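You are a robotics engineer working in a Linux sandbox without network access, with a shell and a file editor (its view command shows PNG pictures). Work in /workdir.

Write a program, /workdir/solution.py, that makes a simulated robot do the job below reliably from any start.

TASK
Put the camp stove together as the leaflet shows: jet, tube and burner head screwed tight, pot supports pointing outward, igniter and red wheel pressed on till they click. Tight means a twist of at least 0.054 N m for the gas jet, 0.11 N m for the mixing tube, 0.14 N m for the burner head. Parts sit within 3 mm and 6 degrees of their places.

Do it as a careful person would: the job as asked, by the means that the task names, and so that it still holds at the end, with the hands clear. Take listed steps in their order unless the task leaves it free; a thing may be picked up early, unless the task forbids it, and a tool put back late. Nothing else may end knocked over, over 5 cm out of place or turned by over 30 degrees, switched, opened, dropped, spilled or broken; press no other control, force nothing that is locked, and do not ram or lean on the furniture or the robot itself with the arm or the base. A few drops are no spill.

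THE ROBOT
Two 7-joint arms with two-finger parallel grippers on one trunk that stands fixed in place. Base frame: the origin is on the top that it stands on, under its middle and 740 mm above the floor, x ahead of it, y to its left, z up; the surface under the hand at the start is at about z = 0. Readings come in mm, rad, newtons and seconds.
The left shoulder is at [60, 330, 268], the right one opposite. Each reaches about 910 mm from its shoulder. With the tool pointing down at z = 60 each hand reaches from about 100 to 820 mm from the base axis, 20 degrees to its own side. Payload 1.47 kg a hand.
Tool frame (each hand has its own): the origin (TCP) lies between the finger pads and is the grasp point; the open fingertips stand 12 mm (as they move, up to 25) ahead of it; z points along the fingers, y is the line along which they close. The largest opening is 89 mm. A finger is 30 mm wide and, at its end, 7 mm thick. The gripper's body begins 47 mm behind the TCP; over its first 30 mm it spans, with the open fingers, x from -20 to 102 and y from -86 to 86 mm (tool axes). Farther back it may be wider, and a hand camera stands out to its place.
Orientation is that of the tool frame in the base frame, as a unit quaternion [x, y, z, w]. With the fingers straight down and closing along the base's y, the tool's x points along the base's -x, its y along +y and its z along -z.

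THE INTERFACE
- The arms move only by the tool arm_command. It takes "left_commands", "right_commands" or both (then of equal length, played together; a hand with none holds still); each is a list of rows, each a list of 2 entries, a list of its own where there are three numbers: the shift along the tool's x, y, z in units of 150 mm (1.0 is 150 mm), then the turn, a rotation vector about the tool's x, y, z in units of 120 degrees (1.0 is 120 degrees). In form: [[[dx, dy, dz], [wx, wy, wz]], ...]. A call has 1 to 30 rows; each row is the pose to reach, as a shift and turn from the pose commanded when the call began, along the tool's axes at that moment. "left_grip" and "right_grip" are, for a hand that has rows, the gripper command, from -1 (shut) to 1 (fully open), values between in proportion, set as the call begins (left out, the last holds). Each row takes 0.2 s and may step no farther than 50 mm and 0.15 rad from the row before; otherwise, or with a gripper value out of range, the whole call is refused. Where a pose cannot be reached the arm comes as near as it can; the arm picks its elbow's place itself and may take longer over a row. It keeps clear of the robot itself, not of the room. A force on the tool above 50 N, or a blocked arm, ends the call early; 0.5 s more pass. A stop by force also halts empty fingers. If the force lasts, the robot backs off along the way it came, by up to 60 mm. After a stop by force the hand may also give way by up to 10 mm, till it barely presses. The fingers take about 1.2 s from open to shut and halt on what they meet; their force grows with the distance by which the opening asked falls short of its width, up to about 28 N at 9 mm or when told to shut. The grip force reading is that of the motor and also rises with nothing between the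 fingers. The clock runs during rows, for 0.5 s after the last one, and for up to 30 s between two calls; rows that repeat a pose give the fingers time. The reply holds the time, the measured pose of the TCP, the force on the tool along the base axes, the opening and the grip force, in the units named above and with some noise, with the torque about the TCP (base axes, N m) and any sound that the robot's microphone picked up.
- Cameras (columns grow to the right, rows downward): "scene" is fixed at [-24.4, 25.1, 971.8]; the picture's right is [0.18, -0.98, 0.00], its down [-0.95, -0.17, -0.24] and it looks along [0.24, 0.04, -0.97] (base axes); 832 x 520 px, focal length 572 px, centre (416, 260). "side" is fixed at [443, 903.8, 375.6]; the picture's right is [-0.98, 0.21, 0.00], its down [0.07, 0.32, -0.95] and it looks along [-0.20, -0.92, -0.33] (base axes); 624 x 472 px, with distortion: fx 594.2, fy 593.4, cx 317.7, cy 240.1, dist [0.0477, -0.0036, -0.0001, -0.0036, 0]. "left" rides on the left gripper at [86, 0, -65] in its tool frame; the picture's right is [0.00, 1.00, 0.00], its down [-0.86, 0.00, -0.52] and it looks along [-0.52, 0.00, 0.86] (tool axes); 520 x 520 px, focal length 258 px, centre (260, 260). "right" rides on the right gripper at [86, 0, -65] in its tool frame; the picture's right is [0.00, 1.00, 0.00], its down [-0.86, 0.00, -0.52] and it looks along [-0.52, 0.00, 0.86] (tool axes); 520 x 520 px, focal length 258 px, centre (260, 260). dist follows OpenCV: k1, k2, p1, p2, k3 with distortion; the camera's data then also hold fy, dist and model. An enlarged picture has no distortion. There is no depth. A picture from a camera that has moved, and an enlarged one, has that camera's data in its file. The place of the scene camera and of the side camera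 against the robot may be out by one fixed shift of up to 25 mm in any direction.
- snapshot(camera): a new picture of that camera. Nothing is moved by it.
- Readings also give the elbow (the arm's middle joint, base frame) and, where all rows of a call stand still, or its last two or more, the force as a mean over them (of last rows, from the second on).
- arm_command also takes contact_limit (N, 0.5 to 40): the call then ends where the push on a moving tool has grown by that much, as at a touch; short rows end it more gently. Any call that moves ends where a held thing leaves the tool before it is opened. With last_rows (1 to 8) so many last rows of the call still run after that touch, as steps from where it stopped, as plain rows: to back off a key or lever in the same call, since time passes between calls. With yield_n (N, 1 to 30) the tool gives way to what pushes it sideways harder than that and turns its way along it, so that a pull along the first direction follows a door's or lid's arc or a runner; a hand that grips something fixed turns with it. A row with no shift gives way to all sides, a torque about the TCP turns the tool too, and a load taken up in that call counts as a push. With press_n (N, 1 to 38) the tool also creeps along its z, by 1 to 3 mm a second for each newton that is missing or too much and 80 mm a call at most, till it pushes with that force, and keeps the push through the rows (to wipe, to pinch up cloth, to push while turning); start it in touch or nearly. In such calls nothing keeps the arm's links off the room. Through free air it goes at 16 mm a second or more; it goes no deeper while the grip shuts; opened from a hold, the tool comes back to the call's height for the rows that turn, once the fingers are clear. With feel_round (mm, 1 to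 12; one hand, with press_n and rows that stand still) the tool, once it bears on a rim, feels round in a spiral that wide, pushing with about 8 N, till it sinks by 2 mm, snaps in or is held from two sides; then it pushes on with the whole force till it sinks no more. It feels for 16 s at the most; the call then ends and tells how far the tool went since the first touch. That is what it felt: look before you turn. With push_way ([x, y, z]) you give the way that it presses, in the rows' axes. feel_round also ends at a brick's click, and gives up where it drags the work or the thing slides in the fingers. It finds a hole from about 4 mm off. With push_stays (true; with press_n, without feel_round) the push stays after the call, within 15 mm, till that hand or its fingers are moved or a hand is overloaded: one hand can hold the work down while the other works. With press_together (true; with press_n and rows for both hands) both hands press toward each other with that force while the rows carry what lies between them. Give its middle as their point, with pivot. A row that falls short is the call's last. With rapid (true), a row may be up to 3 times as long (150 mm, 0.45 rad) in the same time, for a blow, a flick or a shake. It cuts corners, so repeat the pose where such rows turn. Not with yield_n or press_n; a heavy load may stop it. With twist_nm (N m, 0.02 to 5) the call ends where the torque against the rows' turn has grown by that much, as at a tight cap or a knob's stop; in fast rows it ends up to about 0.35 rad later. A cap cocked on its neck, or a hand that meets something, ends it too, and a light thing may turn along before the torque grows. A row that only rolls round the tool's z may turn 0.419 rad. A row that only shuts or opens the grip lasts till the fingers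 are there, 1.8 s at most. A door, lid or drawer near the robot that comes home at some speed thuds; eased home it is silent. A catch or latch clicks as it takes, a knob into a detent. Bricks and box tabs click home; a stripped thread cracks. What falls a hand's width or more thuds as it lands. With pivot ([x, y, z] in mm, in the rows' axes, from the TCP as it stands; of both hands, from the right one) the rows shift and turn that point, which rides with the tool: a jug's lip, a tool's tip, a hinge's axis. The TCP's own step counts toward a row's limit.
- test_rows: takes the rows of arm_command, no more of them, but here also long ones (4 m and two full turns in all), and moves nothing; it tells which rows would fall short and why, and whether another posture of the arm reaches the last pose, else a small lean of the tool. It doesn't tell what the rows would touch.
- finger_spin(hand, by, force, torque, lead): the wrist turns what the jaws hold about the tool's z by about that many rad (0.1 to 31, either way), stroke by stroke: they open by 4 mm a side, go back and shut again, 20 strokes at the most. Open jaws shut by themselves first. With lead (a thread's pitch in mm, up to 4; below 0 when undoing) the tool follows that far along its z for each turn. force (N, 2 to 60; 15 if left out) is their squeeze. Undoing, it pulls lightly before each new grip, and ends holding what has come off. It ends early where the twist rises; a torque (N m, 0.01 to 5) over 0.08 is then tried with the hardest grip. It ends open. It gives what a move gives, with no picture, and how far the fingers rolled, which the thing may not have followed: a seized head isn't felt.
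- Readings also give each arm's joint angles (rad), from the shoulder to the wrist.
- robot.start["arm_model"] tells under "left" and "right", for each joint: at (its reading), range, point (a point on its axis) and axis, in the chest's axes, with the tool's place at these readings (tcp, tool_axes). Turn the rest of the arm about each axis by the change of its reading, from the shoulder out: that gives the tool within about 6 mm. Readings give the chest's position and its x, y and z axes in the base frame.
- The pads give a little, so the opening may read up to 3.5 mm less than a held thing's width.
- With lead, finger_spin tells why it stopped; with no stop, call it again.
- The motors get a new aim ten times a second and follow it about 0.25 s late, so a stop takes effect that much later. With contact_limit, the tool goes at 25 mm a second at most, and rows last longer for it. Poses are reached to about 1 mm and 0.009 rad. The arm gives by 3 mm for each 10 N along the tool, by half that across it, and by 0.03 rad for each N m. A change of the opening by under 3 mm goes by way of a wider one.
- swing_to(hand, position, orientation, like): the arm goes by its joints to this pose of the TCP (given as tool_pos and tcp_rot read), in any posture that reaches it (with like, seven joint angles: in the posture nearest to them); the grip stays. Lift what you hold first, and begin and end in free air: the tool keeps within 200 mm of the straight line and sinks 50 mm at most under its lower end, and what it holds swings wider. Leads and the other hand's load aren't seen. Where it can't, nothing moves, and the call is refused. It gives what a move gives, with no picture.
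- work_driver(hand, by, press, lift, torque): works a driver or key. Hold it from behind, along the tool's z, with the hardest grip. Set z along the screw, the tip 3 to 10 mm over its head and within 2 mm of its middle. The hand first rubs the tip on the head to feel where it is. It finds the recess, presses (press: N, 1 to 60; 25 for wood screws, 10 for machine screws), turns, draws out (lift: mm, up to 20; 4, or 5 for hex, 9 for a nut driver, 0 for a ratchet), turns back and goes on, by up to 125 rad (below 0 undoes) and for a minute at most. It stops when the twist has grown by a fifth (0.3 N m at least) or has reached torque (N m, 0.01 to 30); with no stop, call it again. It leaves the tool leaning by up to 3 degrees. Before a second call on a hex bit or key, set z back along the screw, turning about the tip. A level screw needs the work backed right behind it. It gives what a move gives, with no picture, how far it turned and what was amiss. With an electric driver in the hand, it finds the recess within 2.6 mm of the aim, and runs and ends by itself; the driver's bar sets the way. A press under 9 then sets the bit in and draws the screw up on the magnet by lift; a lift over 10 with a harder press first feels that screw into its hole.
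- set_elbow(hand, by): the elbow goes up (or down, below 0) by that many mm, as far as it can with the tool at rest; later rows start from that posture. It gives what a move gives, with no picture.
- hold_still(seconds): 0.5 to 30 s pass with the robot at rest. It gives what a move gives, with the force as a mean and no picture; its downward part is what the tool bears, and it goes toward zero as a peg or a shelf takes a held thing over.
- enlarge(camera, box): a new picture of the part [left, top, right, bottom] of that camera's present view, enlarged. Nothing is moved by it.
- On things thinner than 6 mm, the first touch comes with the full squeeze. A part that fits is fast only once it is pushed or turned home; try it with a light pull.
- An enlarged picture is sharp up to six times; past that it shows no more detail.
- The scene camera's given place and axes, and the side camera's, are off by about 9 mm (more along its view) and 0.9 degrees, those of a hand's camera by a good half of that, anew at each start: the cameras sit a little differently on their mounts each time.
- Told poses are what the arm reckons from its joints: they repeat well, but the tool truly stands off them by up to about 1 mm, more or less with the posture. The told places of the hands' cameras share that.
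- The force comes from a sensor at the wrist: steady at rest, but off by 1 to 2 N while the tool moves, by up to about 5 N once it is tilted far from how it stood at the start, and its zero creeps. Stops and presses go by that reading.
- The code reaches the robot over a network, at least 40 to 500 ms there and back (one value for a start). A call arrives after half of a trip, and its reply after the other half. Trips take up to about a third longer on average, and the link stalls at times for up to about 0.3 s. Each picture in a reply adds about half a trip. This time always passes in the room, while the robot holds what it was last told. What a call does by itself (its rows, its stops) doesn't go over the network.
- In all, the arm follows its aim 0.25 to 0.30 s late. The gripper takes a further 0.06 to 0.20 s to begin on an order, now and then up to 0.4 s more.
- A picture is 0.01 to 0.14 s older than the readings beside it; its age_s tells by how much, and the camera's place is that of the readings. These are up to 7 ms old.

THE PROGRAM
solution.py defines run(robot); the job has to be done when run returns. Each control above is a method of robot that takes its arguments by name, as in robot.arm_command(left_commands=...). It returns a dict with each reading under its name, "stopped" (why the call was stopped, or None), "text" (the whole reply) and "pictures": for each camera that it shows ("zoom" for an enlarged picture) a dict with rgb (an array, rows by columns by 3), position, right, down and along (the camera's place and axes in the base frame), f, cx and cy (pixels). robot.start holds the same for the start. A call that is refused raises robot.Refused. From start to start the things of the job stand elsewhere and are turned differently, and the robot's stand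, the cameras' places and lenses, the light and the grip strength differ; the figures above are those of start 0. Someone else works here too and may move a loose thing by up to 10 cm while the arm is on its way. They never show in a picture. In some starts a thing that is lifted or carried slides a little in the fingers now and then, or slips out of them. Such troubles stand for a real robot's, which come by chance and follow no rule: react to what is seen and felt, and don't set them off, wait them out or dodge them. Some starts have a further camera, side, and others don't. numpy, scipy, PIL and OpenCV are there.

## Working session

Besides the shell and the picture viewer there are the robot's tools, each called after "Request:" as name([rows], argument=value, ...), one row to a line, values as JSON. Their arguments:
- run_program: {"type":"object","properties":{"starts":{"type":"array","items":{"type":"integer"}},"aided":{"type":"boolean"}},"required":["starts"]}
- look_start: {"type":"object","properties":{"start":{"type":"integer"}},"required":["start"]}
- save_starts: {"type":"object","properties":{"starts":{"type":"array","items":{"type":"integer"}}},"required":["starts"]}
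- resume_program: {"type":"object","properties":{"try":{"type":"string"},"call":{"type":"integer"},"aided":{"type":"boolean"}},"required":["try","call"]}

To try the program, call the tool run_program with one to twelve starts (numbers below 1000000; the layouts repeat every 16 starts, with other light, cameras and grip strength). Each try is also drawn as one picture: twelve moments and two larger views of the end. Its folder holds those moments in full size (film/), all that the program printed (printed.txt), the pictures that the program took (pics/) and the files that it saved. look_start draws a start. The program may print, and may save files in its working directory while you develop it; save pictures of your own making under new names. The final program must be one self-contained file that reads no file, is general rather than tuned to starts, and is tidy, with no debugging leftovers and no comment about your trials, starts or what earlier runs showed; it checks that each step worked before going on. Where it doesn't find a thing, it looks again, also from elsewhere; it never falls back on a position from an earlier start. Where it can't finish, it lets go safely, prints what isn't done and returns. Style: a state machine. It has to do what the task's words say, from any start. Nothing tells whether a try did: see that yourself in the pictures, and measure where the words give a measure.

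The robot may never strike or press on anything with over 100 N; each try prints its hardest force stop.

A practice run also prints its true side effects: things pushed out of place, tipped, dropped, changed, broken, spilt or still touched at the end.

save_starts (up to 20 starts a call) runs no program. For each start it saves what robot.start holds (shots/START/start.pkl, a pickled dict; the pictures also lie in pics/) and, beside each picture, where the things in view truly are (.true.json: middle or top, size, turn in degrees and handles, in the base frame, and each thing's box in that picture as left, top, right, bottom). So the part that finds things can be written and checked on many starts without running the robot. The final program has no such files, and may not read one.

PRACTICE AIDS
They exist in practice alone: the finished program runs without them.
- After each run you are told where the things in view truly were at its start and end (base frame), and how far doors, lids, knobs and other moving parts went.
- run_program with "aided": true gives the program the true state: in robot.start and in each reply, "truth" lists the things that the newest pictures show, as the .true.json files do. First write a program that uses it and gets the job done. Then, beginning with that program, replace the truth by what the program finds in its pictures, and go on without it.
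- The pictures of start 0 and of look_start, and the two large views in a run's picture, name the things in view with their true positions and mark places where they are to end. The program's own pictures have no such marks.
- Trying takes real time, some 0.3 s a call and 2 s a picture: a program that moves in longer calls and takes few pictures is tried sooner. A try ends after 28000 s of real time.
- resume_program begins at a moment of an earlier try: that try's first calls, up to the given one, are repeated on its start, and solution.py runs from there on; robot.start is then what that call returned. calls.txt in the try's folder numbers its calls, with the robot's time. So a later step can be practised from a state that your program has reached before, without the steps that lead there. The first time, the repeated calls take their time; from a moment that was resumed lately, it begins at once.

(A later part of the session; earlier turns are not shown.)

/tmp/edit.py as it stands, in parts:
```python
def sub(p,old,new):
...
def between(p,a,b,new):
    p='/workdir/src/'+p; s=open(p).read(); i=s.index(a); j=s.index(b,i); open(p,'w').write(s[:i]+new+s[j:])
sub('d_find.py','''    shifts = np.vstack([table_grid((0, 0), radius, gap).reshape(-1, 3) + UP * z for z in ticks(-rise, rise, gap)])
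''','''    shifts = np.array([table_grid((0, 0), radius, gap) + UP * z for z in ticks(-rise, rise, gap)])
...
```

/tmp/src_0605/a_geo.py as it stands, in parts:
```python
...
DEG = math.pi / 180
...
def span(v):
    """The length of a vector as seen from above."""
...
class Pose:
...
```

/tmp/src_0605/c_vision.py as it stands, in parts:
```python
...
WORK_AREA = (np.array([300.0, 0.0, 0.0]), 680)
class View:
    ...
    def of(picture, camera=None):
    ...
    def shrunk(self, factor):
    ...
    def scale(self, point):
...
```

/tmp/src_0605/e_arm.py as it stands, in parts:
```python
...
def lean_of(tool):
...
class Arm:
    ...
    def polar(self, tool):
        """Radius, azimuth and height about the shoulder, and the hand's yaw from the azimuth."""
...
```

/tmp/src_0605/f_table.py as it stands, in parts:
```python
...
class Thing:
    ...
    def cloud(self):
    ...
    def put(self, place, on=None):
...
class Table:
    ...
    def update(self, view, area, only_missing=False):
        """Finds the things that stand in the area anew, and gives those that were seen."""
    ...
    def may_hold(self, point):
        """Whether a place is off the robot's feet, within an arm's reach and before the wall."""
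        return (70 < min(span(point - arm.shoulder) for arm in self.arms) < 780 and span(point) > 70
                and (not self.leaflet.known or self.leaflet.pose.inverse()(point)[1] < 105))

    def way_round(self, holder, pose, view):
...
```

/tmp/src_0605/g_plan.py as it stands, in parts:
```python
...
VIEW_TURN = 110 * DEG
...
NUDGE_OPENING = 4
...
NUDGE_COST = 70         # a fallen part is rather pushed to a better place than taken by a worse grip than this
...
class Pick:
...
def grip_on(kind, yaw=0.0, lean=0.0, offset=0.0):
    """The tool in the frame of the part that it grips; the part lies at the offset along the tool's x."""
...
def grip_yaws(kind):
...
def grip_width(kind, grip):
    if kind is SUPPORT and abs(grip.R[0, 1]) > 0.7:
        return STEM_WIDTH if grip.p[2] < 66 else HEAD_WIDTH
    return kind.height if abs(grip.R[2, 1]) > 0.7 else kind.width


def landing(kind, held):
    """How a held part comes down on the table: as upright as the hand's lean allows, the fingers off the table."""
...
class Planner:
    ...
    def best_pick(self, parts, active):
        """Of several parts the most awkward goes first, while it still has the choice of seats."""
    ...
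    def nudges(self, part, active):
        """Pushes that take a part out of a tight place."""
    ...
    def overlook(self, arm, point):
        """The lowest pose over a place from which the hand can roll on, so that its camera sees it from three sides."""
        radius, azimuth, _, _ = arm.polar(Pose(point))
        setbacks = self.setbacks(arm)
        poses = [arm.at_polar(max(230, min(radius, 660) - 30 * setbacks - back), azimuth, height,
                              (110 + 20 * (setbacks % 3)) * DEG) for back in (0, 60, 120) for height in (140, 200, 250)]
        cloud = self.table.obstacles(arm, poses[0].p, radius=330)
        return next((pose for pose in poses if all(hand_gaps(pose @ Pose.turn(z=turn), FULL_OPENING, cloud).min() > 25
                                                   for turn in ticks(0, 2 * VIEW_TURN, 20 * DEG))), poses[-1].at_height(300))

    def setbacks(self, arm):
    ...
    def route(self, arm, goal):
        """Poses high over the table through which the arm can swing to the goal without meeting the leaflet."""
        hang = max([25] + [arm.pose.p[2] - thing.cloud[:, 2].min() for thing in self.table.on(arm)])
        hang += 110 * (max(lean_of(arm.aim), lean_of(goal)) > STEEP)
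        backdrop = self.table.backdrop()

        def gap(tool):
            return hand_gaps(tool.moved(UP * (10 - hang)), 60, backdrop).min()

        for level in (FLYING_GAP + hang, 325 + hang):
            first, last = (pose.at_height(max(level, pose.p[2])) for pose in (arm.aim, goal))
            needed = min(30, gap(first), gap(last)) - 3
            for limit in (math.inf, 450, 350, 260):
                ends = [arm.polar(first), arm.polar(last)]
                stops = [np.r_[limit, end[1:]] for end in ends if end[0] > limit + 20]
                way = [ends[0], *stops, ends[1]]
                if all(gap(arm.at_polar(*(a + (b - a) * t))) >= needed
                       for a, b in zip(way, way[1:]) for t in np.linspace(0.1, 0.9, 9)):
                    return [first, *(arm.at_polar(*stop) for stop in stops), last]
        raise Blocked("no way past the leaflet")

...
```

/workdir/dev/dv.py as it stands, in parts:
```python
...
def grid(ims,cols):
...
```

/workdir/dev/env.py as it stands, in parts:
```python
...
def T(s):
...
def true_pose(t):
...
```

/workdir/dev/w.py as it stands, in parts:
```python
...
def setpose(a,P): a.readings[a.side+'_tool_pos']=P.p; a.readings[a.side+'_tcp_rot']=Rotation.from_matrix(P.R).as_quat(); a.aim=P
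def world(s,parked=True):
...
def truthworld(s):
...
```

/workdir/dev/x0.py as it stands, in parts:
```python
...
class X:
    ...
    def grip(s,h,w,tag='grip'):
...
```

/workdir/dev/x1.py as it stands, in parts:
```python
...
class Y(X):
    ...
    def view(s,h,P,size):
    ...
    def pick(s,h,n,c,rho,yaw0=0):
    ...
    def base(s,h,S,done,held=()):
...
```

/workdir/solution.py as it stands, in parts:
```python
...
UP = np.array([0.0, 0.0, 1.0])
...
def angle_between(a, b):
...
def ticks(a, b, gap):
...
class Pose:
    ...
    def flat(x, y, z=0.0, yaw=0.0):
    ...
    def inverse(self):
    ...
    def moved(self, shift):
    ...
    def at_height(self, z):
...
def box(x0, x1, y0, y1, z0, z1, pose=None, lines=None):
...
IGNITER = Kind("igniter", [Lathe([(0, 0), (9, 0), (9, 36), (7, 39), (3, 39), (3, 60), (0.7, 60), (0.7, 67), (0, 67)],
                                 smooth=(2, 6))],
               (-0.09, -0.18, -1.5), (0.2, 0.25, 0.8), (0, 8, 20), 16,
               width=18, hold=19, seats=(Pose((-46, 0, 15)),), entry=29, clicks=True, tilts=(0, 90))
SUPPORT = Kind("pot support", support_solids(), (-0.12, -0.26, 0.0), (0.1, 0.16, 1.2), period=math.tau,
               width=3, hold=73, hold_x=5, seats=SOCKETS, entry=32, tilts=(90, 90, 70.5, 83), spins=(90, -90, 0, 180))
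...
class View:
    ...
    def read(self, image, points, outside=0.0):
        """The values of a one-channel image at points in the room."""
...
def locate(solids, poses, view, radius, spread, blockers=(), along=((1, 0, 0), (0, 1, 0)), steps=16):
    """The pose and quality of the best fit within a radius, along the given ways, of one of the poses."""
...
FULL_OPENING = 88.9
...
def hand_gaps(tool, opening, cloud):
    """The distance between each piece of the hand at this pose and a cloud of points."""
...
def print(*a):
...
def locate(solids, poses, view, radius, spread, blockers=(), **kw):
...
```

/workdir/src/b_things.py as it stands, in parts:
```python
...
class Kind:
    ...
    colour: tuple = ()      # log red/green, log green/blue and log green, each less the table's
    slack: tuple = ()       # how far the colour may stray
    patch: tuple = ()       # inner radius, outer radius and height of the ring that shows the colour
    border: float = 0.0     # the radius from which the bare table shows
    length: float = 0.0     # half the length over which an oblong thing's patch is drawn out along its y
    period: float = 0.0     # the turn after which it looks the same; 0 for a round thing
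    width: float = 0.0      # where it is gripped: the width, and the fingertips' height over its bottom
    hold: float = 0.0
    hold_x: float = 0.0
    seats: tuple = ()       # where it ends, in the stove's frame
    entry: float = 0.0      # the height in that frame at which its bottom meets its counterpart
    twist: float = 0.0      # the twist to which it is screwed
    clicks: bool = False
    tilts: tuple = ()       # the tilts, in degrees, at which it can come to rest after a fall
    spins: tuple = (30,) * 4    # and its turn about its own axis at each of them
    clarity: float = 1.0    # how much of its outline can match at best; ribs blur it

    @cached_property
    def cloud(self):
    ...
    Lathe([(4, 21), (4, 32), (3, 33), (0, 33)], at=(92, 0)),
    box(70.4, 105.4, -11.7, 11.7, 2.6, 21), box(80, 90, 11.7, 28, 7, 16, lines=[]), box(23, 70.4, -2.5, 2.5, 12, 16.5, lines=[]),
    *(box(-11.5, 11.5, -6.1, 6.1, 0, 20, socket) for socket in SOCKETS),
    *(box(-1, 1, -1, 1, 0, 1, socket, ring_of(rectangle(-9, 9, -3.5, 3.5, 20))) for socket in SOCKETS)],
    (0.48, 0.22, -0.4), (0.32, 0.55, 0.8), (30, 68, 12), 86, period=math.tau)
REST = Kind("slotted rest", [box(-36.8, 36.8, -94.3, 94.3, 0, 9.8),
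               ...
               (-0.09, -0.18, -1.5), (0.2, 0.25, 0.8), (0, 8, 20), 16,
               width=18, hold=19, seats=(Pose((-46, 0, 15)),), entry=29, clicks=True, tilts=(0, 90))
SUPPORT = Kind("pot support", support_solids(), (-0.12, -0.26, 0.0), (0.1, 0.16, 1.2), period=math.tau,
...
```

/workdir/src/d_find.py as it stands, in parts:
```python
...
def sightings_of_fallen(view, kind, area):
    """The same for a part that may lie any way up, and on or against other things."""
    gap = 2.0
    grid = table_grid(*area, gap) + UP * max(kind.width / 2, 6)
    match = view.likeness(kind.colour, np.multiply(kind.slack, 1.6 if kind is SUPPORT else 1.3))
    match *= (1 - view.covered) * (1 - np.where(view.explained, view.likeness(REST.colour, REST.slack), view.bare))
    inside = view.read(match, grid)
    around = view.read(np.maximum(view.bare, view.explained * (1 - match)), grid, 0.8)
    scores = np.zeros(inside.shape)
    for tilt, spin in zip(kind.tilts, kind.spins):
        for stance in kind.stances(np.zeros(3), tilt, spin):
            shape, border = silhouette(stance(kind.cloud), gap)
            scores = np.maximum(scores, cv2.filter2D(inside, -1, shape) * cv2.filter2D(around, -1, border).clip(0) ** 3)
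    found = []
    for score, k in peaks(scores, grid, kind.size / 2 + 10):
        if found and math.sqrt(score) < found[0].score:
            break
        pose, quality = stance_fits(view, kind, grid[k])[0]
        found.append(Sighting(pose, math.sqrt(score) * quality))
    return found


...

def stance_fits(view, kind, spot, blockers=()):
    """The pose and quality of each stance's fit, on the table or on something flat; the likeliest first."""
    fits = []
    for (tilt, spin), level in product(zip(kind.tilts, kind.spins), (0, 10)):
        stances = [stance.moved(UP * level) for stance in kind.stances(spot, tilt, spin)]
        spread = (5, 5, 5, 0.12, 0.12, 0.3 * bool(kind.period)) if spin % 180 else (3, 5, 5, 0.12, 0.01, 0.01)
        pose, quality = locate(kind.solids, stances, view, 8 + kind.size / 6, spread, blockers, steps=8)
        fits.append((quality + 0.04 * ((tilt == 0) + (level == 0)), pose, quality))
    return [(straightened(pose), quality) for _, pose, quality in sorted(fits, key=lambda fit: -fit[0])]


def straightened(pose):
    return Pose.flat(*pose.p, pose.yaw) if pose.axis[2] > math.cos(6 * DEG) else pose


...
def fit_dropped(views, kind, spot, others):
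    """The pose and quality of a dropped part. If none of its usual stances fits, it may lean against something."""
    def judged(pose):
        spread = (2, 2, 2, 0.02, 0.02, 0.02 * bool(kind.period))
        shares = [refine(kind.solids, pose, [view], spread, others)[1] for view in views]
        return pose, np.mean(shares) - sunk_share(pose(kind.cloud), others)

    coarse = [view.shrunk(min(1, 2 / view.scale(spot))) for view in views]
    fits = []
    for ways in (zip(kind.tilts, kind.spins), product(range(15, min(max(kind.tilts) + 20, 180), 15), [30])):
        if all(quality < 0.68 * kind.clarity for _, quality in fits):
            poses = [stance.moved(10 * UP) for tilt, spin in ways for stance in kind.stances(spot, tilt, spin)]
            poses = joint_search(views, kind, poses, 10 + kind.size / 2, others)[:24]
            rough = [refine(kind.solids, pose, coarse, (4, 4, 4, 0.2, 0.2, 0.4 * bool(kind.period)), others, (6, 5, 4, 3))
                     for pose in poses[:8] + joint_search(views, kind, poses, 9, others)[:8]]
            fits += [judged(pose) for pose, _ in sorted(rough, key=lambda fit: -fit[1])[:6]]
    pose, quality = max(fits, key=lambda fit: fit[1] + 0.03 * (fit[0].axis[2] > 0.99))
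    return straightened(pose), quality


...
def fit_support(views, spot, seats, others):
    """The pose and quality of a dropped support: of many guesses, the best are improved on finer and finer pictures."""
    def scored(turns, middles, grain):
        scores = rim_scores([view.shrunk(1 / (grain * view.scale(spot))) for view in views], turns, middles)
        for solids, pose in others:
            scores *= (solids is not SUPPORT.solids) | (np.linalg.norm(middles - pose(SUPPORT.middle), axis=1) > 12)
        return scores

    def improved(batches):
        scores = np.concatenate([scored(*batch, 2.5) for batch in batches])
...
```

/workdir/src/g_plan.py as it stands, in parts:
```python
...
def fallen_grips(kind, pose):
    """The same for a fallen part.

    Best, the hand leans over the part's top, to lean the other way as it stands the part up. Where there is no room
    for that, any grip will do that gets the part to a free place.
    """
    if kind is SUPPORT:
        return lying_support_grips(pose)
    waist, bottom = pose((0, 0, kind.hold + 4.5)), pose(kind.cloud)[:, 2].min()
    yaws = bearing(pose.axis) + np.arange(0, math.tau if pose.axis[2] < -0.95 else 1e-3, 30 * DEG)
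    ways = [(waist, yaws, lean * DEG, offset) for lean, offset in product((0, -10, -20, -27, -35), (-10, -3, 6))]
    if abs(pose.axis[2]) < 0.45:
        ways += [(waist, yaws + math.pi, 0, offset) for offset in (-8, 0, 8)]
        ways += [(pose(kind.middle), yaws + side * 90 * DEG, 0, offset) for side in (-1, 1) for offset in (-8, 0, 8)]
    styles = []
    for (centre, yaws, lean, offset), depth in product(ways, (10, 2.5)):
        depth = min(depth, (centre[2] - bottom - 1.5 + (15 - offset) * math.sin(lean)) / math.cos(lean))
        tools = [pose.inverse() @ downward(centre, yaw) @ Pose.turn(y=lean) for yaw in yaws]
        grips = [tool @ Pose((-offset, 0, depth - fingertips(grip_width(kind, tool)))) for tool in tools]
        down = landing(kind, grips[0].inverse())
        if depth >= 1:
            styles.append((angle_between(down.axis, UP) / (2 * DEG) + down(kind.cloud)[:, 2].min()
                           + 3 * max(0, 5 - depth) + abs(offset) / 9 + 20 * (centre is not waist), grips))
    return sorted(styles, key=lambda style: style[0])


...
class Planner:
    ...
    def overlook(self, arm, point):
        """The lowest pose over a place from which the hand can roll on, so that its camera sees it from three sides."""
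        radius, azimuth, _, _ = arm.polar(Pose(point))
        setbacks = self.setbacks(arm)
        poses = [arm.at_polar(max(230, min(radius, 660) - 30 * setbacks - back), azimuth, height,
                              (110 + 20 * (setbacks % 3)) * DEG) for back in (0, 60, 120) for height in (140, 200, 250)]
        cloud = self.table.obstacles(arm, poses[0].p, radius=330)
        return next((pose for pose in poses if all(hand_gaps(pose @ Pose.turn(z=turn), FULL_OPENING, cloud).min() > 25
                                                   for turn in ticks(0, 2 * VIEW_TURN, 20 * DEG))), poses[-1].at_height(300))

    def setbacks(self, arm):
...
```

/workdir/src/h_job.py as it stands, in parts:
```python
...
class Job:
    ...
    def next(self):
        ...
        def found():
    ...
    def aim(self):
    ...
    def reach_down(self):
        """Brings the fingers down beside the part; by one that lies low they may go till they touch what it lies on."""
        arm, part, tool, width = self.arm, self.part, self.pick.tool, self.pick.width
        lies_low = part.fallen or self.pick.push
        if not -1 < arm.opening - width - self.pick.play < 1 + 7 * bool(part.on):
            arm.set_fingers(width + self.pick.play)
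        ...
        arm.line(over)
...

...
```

```bash
cd /workdir; export OMP_NUM_THREADS=1 OPENBLAS_NUM_THREADS=1
cat /tmp/e.py - > /tmp/edit.py <<'EOF'
sub('h_job.py','''        lies_low = part.fallen or self.pick.push
''','''        lies_low = part.fallen or part.disturbed and not part.on
''')
sub('g_plan.py','''    return kind.height if abs(grip.R[2, 1]) > 0.7 else kind.width
''','''    return kind.height - kind.wire if abs(grip.R[2, 1]) > 0.7 else kind.width
''')
sub('b_things.py','''    hold_x: float = 0.0
''','''    hold_x: float = 0.0
    wire: float = 0.0       # the length of a tip that is too thin to be gripped
''')
sub('b_things.py','width=18, hold=19, seats','width=18, hold=19, wire=6, seats')
sub('g_plan.py','''                stops = [np.r_[limit, end[1:]] for end in ends if end[0] > limit + 20]
''','''                stops = [np.r_[np.clip(end[0], 260, min(limit, 450)), end[1:]] for end, pose in zip(ends, (first, last))
                         if end[0] > limit + 20 or self.setbacks(arm) and lean_of(pose) > 20 * DEG]
''')
sub('g_plan.py','''        """Poses high over the table through which the arm can swing to the goal without meeting the leaflet."""
''','''        """Poses high over the table through which the arm can swing to the goal without meeting the leaflet.

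        After a setback, a leaning hand is set upright for the way.
        """
''')
sub('g_plan.py','''        radius, azimuth, _, _ = arm.polar(Pose(point))
        setbacks''','''        radius, azimuth, _, _ = arm.polar(Pose((max(point[0], 320 - 2 * max(abs(point[1]), 100)), *point[1:])))
        setbacks''')
sub('g_plan.py','''so that its camera sees it from three sides."""
''','''so that its camera sees it from three sides.

        The hand keeps ahead of the post between the arms.
        """
''')
sub('f_table.py','''        """Whether a place is off the robot's feet, within an arm's reach and before the wall."""
        return (70 < min(span(point - arm.shoulder) for arm in self.arms) < 780 and span(point) > 70
''','''        """Whether a place is off the robot's feet, within an arm's reach and before the wall."""
        between_arms = point[0] < 45 and abs(point[1]) < 200 or span(point) < 70
        return (70 < min(span(point - arm.shoulder) for arm in self.arms) < 780 and not between_arms
''')
EOF
python3 /tmp/edit.py; cat dev/t_plan.py; timeout 200 python3 dev/t_plan.py 2>&1 | tail -20
```

```text
exec(open('/workdir/dev/w.py').read())
for s in map(int,sys.argv[1:]) if sys.argv[1:] else range(16):
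    arms,tb=truthworld(s); pl=Planner(tb); act=arms[0]; o=f'{s:2}'; t0=time.time()
    for kind in ORDER:
        parts=[x for x in tb.things if x.kind is kind and not x.done]
        pk=pl.best_pick(parts,act)
        if pk is None: o+=f' |{kind.name[-4:]} NONE'; part=parts[0]; part.done=True; part.put(kind.seats[len(parts)-1],tb.base); continue
        part=pk.part; act=pk.arm; H=pk.tool.inverse()@part.pose; tg=pl.best_seat(part,act,H)
        lean=angle_between(pk.tool.axis,-UP)/DEG
        g1=hand_gaps(pk.tool,kind.width+14,tb.obstacles(act,pk.tool.p,part)).min()
        o+=f' |{kind.name[-4:]} {act.side[0]}'+(f'/{lean:.0f}' if lean>3 else '')+f' {pk.cost:.0f}'+(f' g{g1:.0f}' if g1<8 else '')
        if abs(act.polar(pk.tool)[3])>155*DEG: o+=' R'
        if tg is None: o+=' RELAY'
        elif kind.twist:
            a=pl.free_arc(part,act)
            if a[1]-a[0]<5.5: o+=f' arc{(a[1]-a[0])/DEG:.0f}'
        if tg:
            setpose(act,pk.tool); n=len(pl.route(act,tg.pose@H.inverse())); o+='*'*(n-2); setpose(act,(tg.pose@H.inverse()))
            if abs(act.polar(act.aim)[3])>155*DEG and not kind.twist: o+=' S'
        part.put(tg.seat if tg else kind.seats[0],tb.base); part.done=True
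        if tg and len(pl.viewpoints(part,act))<3: o+=' NOVIEW'
    print(o,'%.1fs'%(time.time()-t0),flush=True)
 0 | jet l/24 40 g6 |tube l/10 18 |llar l 14 |uard l 10 |head l 15 |iter r/10 28 |port r 11 |port r 9 |port r 18 |port r 17 |heel l/10 23 21.1s
 1 | jet l/10 26 |tube l 12 |llar l/31 31 |uard l 8 |head l 17 |iter l/10 16 |port r/8 20 |port r 11 |port r 10 |port r 15 |heel r/17 21 16.1s
 2 | jet l/5 68 |tube l 13 |llar l 16 |uard l 9 |head l/24 79 RELAY |iter r 70 RELAY |port r/8 21 |port r 15 |port r 21 |port l/8 19 |heel l 12 19.5s
 3 | jet l/17 28 |tube l/10 19 |llar l 13 |uard l/17 18 |head l/10 23 |iter l/10 18 |port r/8 20 |port r/8 15 |port r/8 16 |port r/8 16 |heel r/24 30 12.7s
 4 | jet l/24 39 g3 |tube l/17 23 |llar l 13 |uard l/10 12 |head l 17 |iter l 17 |port r 15 |port r 10 |port r 15 |port l/8 18 |heel l 15 22.3s
 5 | jet l/10 26 |tube l 14 |llar l 13 |uard l/10 14 |head l 16 |iter l/10 18 |port r 14 |port r 10 |port r 13 |port l 17 R |heel l 14 15.1s
 6 | jet r/17 31 |tube r 13 |llar r 13 |uard r/17 17 |head r 15 |iter r/10 16 |port r 10 |port r 9 |port r 11 |port r 10 |heel r 14 16.1s
 7 | jet l/10 29 g7 |tube l/10 18 |llar l 15 |uard l/10 13 |head l 21 |iter l/17 24 |port r 14 |port r 10 |port r 11 |port l/8 17 |heel l 13 14.8s
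 8 | jet l 18 |tube l/24 28 |llar l 14 |uard l 8 |head l 15 |iter l/10 16 |port r/15 24 |port r/8 16 |port r 10 |port r 8 |heel r 12 17.8s
 9 | jet l/10 23 |tube l 13 |llar l 13 |uard l/10 14 |head l 16 |iter l/17 29 |port r 14 |port r 14 |port l/8 22 R |port l/8 16 R |heel l 12 19.9s
10 | jet l 17 |tube l/17 22 |llar l 15 |uard l 8 |head l/17 33 |iter l 20 S |port r 15 |port r 10 |port r 9 |port r 8 |heel r 15 20.4s
```

```bash
cd /workdir; export OMP_NUM_THREADS=1 OPENBLAS_NUM_THREADS=1
cat /tmp/e.py - > /tmp/edit.py <<'EOF'
sub('h_job.py','''        lies_low = part.fallen or part.disturbed and not part.on
''','''        lies_low = part.fallen or self.pick.push or part.disturbed and not part.on
''')
sub('g_plan.py','''        ways += [(pose(kind.middle), yaws + side * 90 * DEG, 0, offset) for side in (-1, 1) for offset in (-8, 0, 8)]
''','''        middle = pose(kind.middle - UP * kind.wire / 2)
        ways += [(middle, yaws + side * 90 * DEG, 0, offset) for side in (-1, 1) for offset in (-8, 0, 8)]
''')
sub('d_find.py','''        pose, quality = stance_fits(view, kind, grid[k])[0]
''','''        pose, quality = fit_stance(view, kind, grid[k])
''')
between('d_find.py','def stance_fits(','def straightened(','''def fit_stance(view, kind, spot):
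    """The pose and quality of the stance that fits best, on the table or on something flat."""
    fits = []
    for (tilt, spin), level in product(zip(kind.tilts, kind.spins), (0, 10)):
        stances = [stance.moved(UP * level) for stance in kind.stances(spot, tilt, spin)]
        spread = (5, 5, 5, 0.12, 0.12, 0.3 * bool(kind.period)) if spin % 180 else (3, 5, 5, 0.12, 0.01, 0.01)
        pose, quality = locate(kind.solids, stances, view, 8 + kind.size / 6, spread, steps=8)
        fits.append((quality + 0.04 * ((tilt == 0) + (level == 0)), pose, quality))
    _, pose, quality = max(fits, key=lambda fit: fit[0])
    return straightened(pose), quality


''')
sub('b_things.py','''    box(70.4, 105.4, -11.7, 11.7, 2.6, 21), box(80, 90, 11.7, 28, 7, 16, lines=[]), box(23, 70.4, -2.5, 2.5, 12, 16.5, lines=[]),
''','''    box(70.4, 105.4, -11.7, 11.7, 2.6, 21),
    box(80, 90, 11.7, 28, 7, 16, lines=[]),
    box(23, 70.4, -2.5, 2.5, 12, 16.5, lines=[]),
''')
EOF
python3 /tmp/edit.py; ./build.sh; python3 - <<'EOF'
import ast,re,builtins
s=open('/workdir/solution.py').read(); t=ast.parse(s)
names=set()
for n in ast.walk(t):
    if isinstance(n,(ast.FunctionDef,ast.ClassDef)): names.add(n.name)
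    if isinstance(n,ast.Name) and isinstance(n.ctx,ast.Store): names.add(n.id)
    if isinstance(n,ast.Attribute) and isinstance(n.ctx,ast.Store): names.add(n.attr)
    if isinstance(n,ast.arg): names.add(n.arg)
    if isinstance(n,ast.alias): names.add(n.asname or n.name)
print('once:',[n for n in names if len(re.findall(r'\b'+re.escape(n)+r'\b',s))==1])
print('undefined:',{n.id for n in ast.walk(t) if isinstance(n,ast.Name) and n.id not in names and not hasattr(builtins,n.id)})
# unused locals
for f in ast.walk(t):
    if isinstance(f,ast.FunctionDef):
        st={n.id for n in ast.walk(f) if isinstance(n,ast.Name) and isinstance(n.ctx,ast.Store)}|{a.arg for a in f.args.args}
        ld={n.id for n in ast.walk(f) if isinstance(n,ast.Name) and isinstance(n.ctx,ast.Load)}
        u=st-ld-{'_','self'}
        if u: print(f.name,u)
print([ (i+1,len(l)) for i,l in enumerate(s.splitlines()) if len(l)>125])
print(len(s.splitlines()))
EOF
grep -n -i -E "trial|start [0-9]|debug|truth|pickle|open\(" solution.py; cat build.sh
```

```text
2401 solution.py
once: ['calibrate', 'approach', 'inspect', 'hand_over', '__call__', 'press', '__matmul__', 'survey', 'screw', 'recover', 'grasp', 'carry', 'check', 'study']
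undefined: {'refusal'}
edges {'eye'}
[(1184, 130), (1195, 128), (1217, 126), (1325, 129), (1518, 126)]
2401
#!/bin/bash
# build.sh [dev] [extra files]: concatenates the sources into solution.py
cd /workdir
cat src/*.py > solution.py
if [ "$1" = dev ]; then shift; cat dev/wrap.py "$@" >> solution.py; fi
python3 -m py_compile solution.py && python3 -m pyflakes solution.py 2>/dev/null | head
wc -l solution.py
```

```bash
cd /workdir; export OMP_NUM_THREADS=1 OPENBLAS_NUM_THREADS=1; awk 'length>120 {print FILENAME":"FNR": "$0}' src/*.py
```

```text
src/c_vision.py:131:     """How far each point of the outline is off an edge, how clear that edge is, and how each freedom moves the point."""
src/d_find.py:150:             rough = [refine(kind.solids, pose, coarse, (4, 4, 4, 0.2, 0.2, 0.4 * bool(kind.period)), others, (6, 5, 4, 3))
src/d_find.py:195:         turns, middles = Rotation.concatenate([batch[0] for batch in batches]), np.vstack([batch[1] for batch in batches])
src/f_table.py:144:             return thing.known and span(sighting.pose.p - thing.pose.p) < (25 if thing.measured or thing is not self.base else 45)
src/f_table.py:155:         best = max((sighting for sighting in found if self.may_hold(sighting.pose(thing.kind.middle))), key=merit, default=None)
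src/f_table.py:171:             if in_view and untried and locate(SUPPORT.solids, poses, view, 6, (1, 2, 0, 0.03, 0.02, 0.05), steps=8)[1] > 0.7:
src/f_table.py:177:         """The pose moved along the line of sight till the part rests on what is under it, unless it is well clear of that."""
src/g_plan.py:60:     styles = [(0, 0, 0)] + [(0, lean, 0 if kind is SUPPORT else -6 * np.sign(lean)) for lean in (-10, 10, -17, 17, -24, 24, -31)]
src/g_plan.py:64:     return [(cost + abs(lean) / 3 + abs(offset) / 9, [grip_on(kind, yaw, lean * DEG, offset) for yaw in grip_yaws(kind)])
src/g_plan.py:250:                 strain = max(self.strain(arm, start.moved(push * share), NUDGE_OPENING, cloud[cloud[:, 2] > level + 0.5])
src/g_plan.py:253:                     found.append(Pick(NUDGE_COST + cost + strain + 6 * (arm is not active), part, arm, start, 0, tuple(push)))
src/g_plan.py:274:                 cost += angle_between(tool.R[:, 0], arm.aim.R[:, 0]) + span(tool.p - arm.aim.p) / 400 if arm is active else 6
src/g_plan.py:370:                                                    for turn in ticks(0, 2 * VIEW_TURN, 20 * DEG))), poses[-1].at_height(300))
src/h_job.py:84:         if span(goal.p - arm.aim.p) < (60 if high else 15) and abs(arm.polar(goal)[3] - arm.polar(arm.aim)[3]) < 0.6 + high:
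src/h_job.py:216:             return np.r_[np.ravel(np.multiply(errors, (1, 1, 1, 100, 100, 100))), x[:6] * (0.03, 0.03, 0.03, 20, 20, 20)]
src/h_job.py:636:         """How far a fitted part is off its seat, or None if it doesn't show; looks from elsewhere before finding fault."""
```

```bash
cd /workdir; export OMP_NUM_THREADS=1 OPENBLAS_NUM_THREADS=1
cat /tmp/e.py - > /tmp/edit.py <<'EOF'
sub('c_vision.py','"""How far each point of the outline is off an edge, how clear that edge is, and how each freedom moves the point."""','"""How far each outline point is off an edge, how clear that edge is, and how each freedom moves the point."""')
sub('d_find.py','''    coarse = [view.shrunk(min(1, 2 / view.scale(spot))) for view in views]
    fits = []
''','''    coarse = [view.shrunk(min(1, 2 / view.scale(spot))) for view in views]
    loose = (4, 4, 4, 0.2, 0.2, 0.4 * bool(kind.period))
    fits = []
''')
sub('d_find.py','coarse, (4, 4, 4, 0.2, 0.2, 0.4 * bool(kind.period)), others, (6, 5, 4, 3))','coarse, loose, others, (6, 5, 4, 3))')
sub('d_find.py','''        turns, middles = Rotation.concatenate([batch[0] for batch in batches]), np.vstack([batch[1] for batch in batches])
''','''        turns = Rotation.concatenate([batch[0] for batch in batches])
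        middles = np.vstack([batch[1] for batch in batches])
''')
sub('f_table.py','''            return thing.known and span(sighting.pose.p - thing.pose.p) < (25 if thing.measured or thing is not self.base else 45)
''','''            tolerance = 45 if thing is self.base and not thing.measured else 25
            return thing.known and span(sighting.pose.p - thing.pose.p) < tolerance
''')
sub('f_table.py','''        best = max((sighting for sighting in found if self.may_hold(sighting.pose(thing.kind.middle))), key=merit, default=None)
''','''        found = [sighting for sighting in found if self.may_hold(sighting.pose(thing.kind.middle))]
        best = max(found, key=merit, default=None)
''')
sub('f_table.py','''            if in_view and untried and locate(SUPPORT.solids, poses, view, 6, (1, 2, 0, 0.03, 0.02, 0.05), steps=8)[1] > 0.7:
''','''            spread = (1, 2, 0, 0.03, 0.02, 0.05)
            if in_view and untried and locate(SUPPORT.solids, poses, view, 6, spread, steps=8)[1] > 0.7:
''')
sub('f_table.py','"""The pose moved along the line of sight till the part rests on what is under it, unless it is well clear of that."""','"""The pose moved along the line of sight till the part rests on what is under it, unless it is well clear."""')
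sub('g_plan.py','''    styles = [(0, 0, 0)] + [(0, lean, 0 if kind is SUPPORT else -6 * np.sign(lean)) for lean in (-10, 10, -17, 17, -24, 24, -31)]
''','''    styles = [(0, lean, 0 if kind is SUPPORT else -6 * np.sign(lean)) for lean in (0, -10, 10, -17, 17, -24, 24, -31)]
''')
sub('g_plan.py','''    return [(cost + abs(lean) / 3 + abs(offset) / 9, [grip_on(kind, yaw, lean * DEG, offset) for yaw in grip_yaws(kind)])
            for cost, lean, offset in styles]
''','''    yaws = grip_yaws(kind)
    return [(cost + abs(lean) / 3 + abs(offset) / 9, [grip_on(kind, yaw, lean * DEG, offset) for yaw in yaws])
            for cost, lean, offset in styles]
''')
sub('g_plan.py','''                strain = max(self.strain(arm, start.moved(push * share), NUDGE_OPENING, cloud[cloud[:, 2] > level + 0.5])
                             for share in (0, 0.5, 1))
                if strain < math.inf:
                    found.append(Pick(NUDGE_COST + cost + strain + 6 * (arm is not active), part, arm, start, 0, tuple(push)))
''','''                above = cloud[cloud[:, 2] > level + 0.5]
                strain = max(self.strain(arm, start.moved(push * share), NUDGE_OPENING, above) for share in (0, 0.5, 1))
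                total = NUDGE_COST + cost + strain + 6 * (arm is not active)
                if total < math.inf:
                    found.append(Pick(total, part, arm, start, 0, tuple(push)))
''')
sub('g_plan.py','''                cost += angle_between(tool.R[:, 0], arm.aim.R[:, 0]) + span(tool.p - arm.aim.p) / 400 if arm is active else 6
''','''                way = angle_between(tool.R[:, 0], arm.aim.R[:, 0]) + span(tool.p - arm.aim.p) / 400
                cost += way if arm is active else 6
''')
sub('g_plan.py','''        return next((pose for pose in poses if all(hand_gaps(pose @ Pose.turn(z=turn), FULL_OPENING, cloud).min() > 25
                                                   for turn in ticks(0, 2 * VIEW_TURN, 20 * DEG))), poses[-1].at_height(300))
''','''        turns = [Pose.turn(z=turn) for turn in ticks(0, 2 * VIEW_TURN, 20 * DEG)]
        free = (pose for pose in poses if all(hand_gaps(pose @ turn, FULL_OPENING, cloud).min() > 25 for turn in turns))
        return next(free, poses[-1].at_height(300))
''')
sub('h_job.py','''        if span(goal.p - arm.aim.p) < (60 if high else 15) and abs(arm.polar(goal)[3] - arm.polar(arm.aim)[3]) < 0.6 + high:
''','''        roll = abs(arm.polar(goal)[3] - arm.polar(arm.aim)[3])
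        if span(goal.p - arm.aim.p) < (60 if high else 15) and roll < 0.6 + high:
''')
sub('h_job.py','''            return np.r_[np.ravel(np.multiply(errors, (1, 1, 1, 100, 100, 100))), x[:6] * (0.03, 0.03, 0.03, 20, 20, 20)]
''','''            return np.r_[np.ravel(errors * np.repeat((1, 100), 3)), x[:6] * np.repeat((0.03, 20), 3)]
''')
sub('h_job.py','''"""How far a fitted part is off its seat, or None if it doesn't show; looks from elsewhere before finding fault."""''','''"""How far a fitted part is off its seat, or None if it doesn't show; it gets a second look from elsewhere."""''')
EOF
python3 /tmp/edit.py; ./build.sh; awk 'length>120' solution.py
cat > /tmp/t.py <<'EOF'
exec(open('/workdir/dev/w.py').read())
print(np.ravel([np.ones(6),np.ones(6)] * np.repeat((1, 100), 3)))
for s in map(int,sys.argv[1:]):
    arms,tb=world(s,parked=False); t0=time.time()
    v=View.of(arms[0].robot.start['pictures']['scene']); tb.update(v,WORK_AREA)
    t=T(s); print(s,[(th.kind.name[-5:],round(span(th.pose.p-true_pose(t[th.kind.name][0]).p)) if th.known else None) for th in tb.things if th.kind is not SUPPORT],round(time.time()-t0,1))
arms,tb=truthworld(3); pl=Planner(tb); a=arms[0]
print(pl.overlook(a,np.array([20.,60,0])).p, pl.overlook(a,tb.base.pose.p).p, tb.base.pose.p)
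ig=[x for x in tb.things if x.kind is IGNITER][0]; ig.put(IGNITER.stances(np.array([420.,-60,0]),90,30)[3]); ig.disturbed=True
pk=pl.best_pick([ig],a); print(pk.cost,pk.width,pk.arm.side); print(len(pl.nudges(ig,a)))
a=pk.arm; setpose(a,pk.tool); ig.put(pk.tool.inverse()@ig.pose,a)
goal=Pose.flat(500,100*a.outward,0,2)@landing(IGNITER,ig.place)@ig.place.inverse()
print([(p.p.round(),round(lean_of(p)/DEG)) for p in pl.route(a,goal)]); pl.failed.append((a,goal)); print([(p.p.round(),round(lean_of(p)/DEG)) for p in pl.route(a,goal)])
EOF
timeout 60 python3 /tmp/t.py 201 206; timeout 30 python3 dev/t_fit.py 2005:115
```

```text
2411 solution.py
[  1.   1.   1. 100. 100. 100.   1.   1.   1. 100. 100. 100.]
201 [('aflet', 34), (' base', 29), (' rest', 27), ('block', 31), (' head', 29), ('guard', 28), ('wheel', 31), ('ollar', 32), (' tube', 29), ('niter', 29), ('s jet', 33)] 4.5
206 [('aflet', 19), (' base', 20), (' rest', 18), ('block', 19), (' head', 19), ('guard', None), ('wheel', 17), ('ollar', 18), (' tube', 18), ('niter', 19), ('s jet', 18)] 4.4
[120.  60. 200.] [287.29  40.53 140.  ] [287.29  40.53   0.  ]
51.11281934745175 18 left
58
[(array([411., -64., 182.]), 0), (array([496., 109., 182.]), 0)]
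[(array([411., -64., 182.]), 0), (array([496., 109., 182.]), 0)]
2005:115 mixing tube q=0.88 sunk=0.00 t=6.6 spot-err=17 err=[-0.8  0.2 -0.6] tilt=89/90
```

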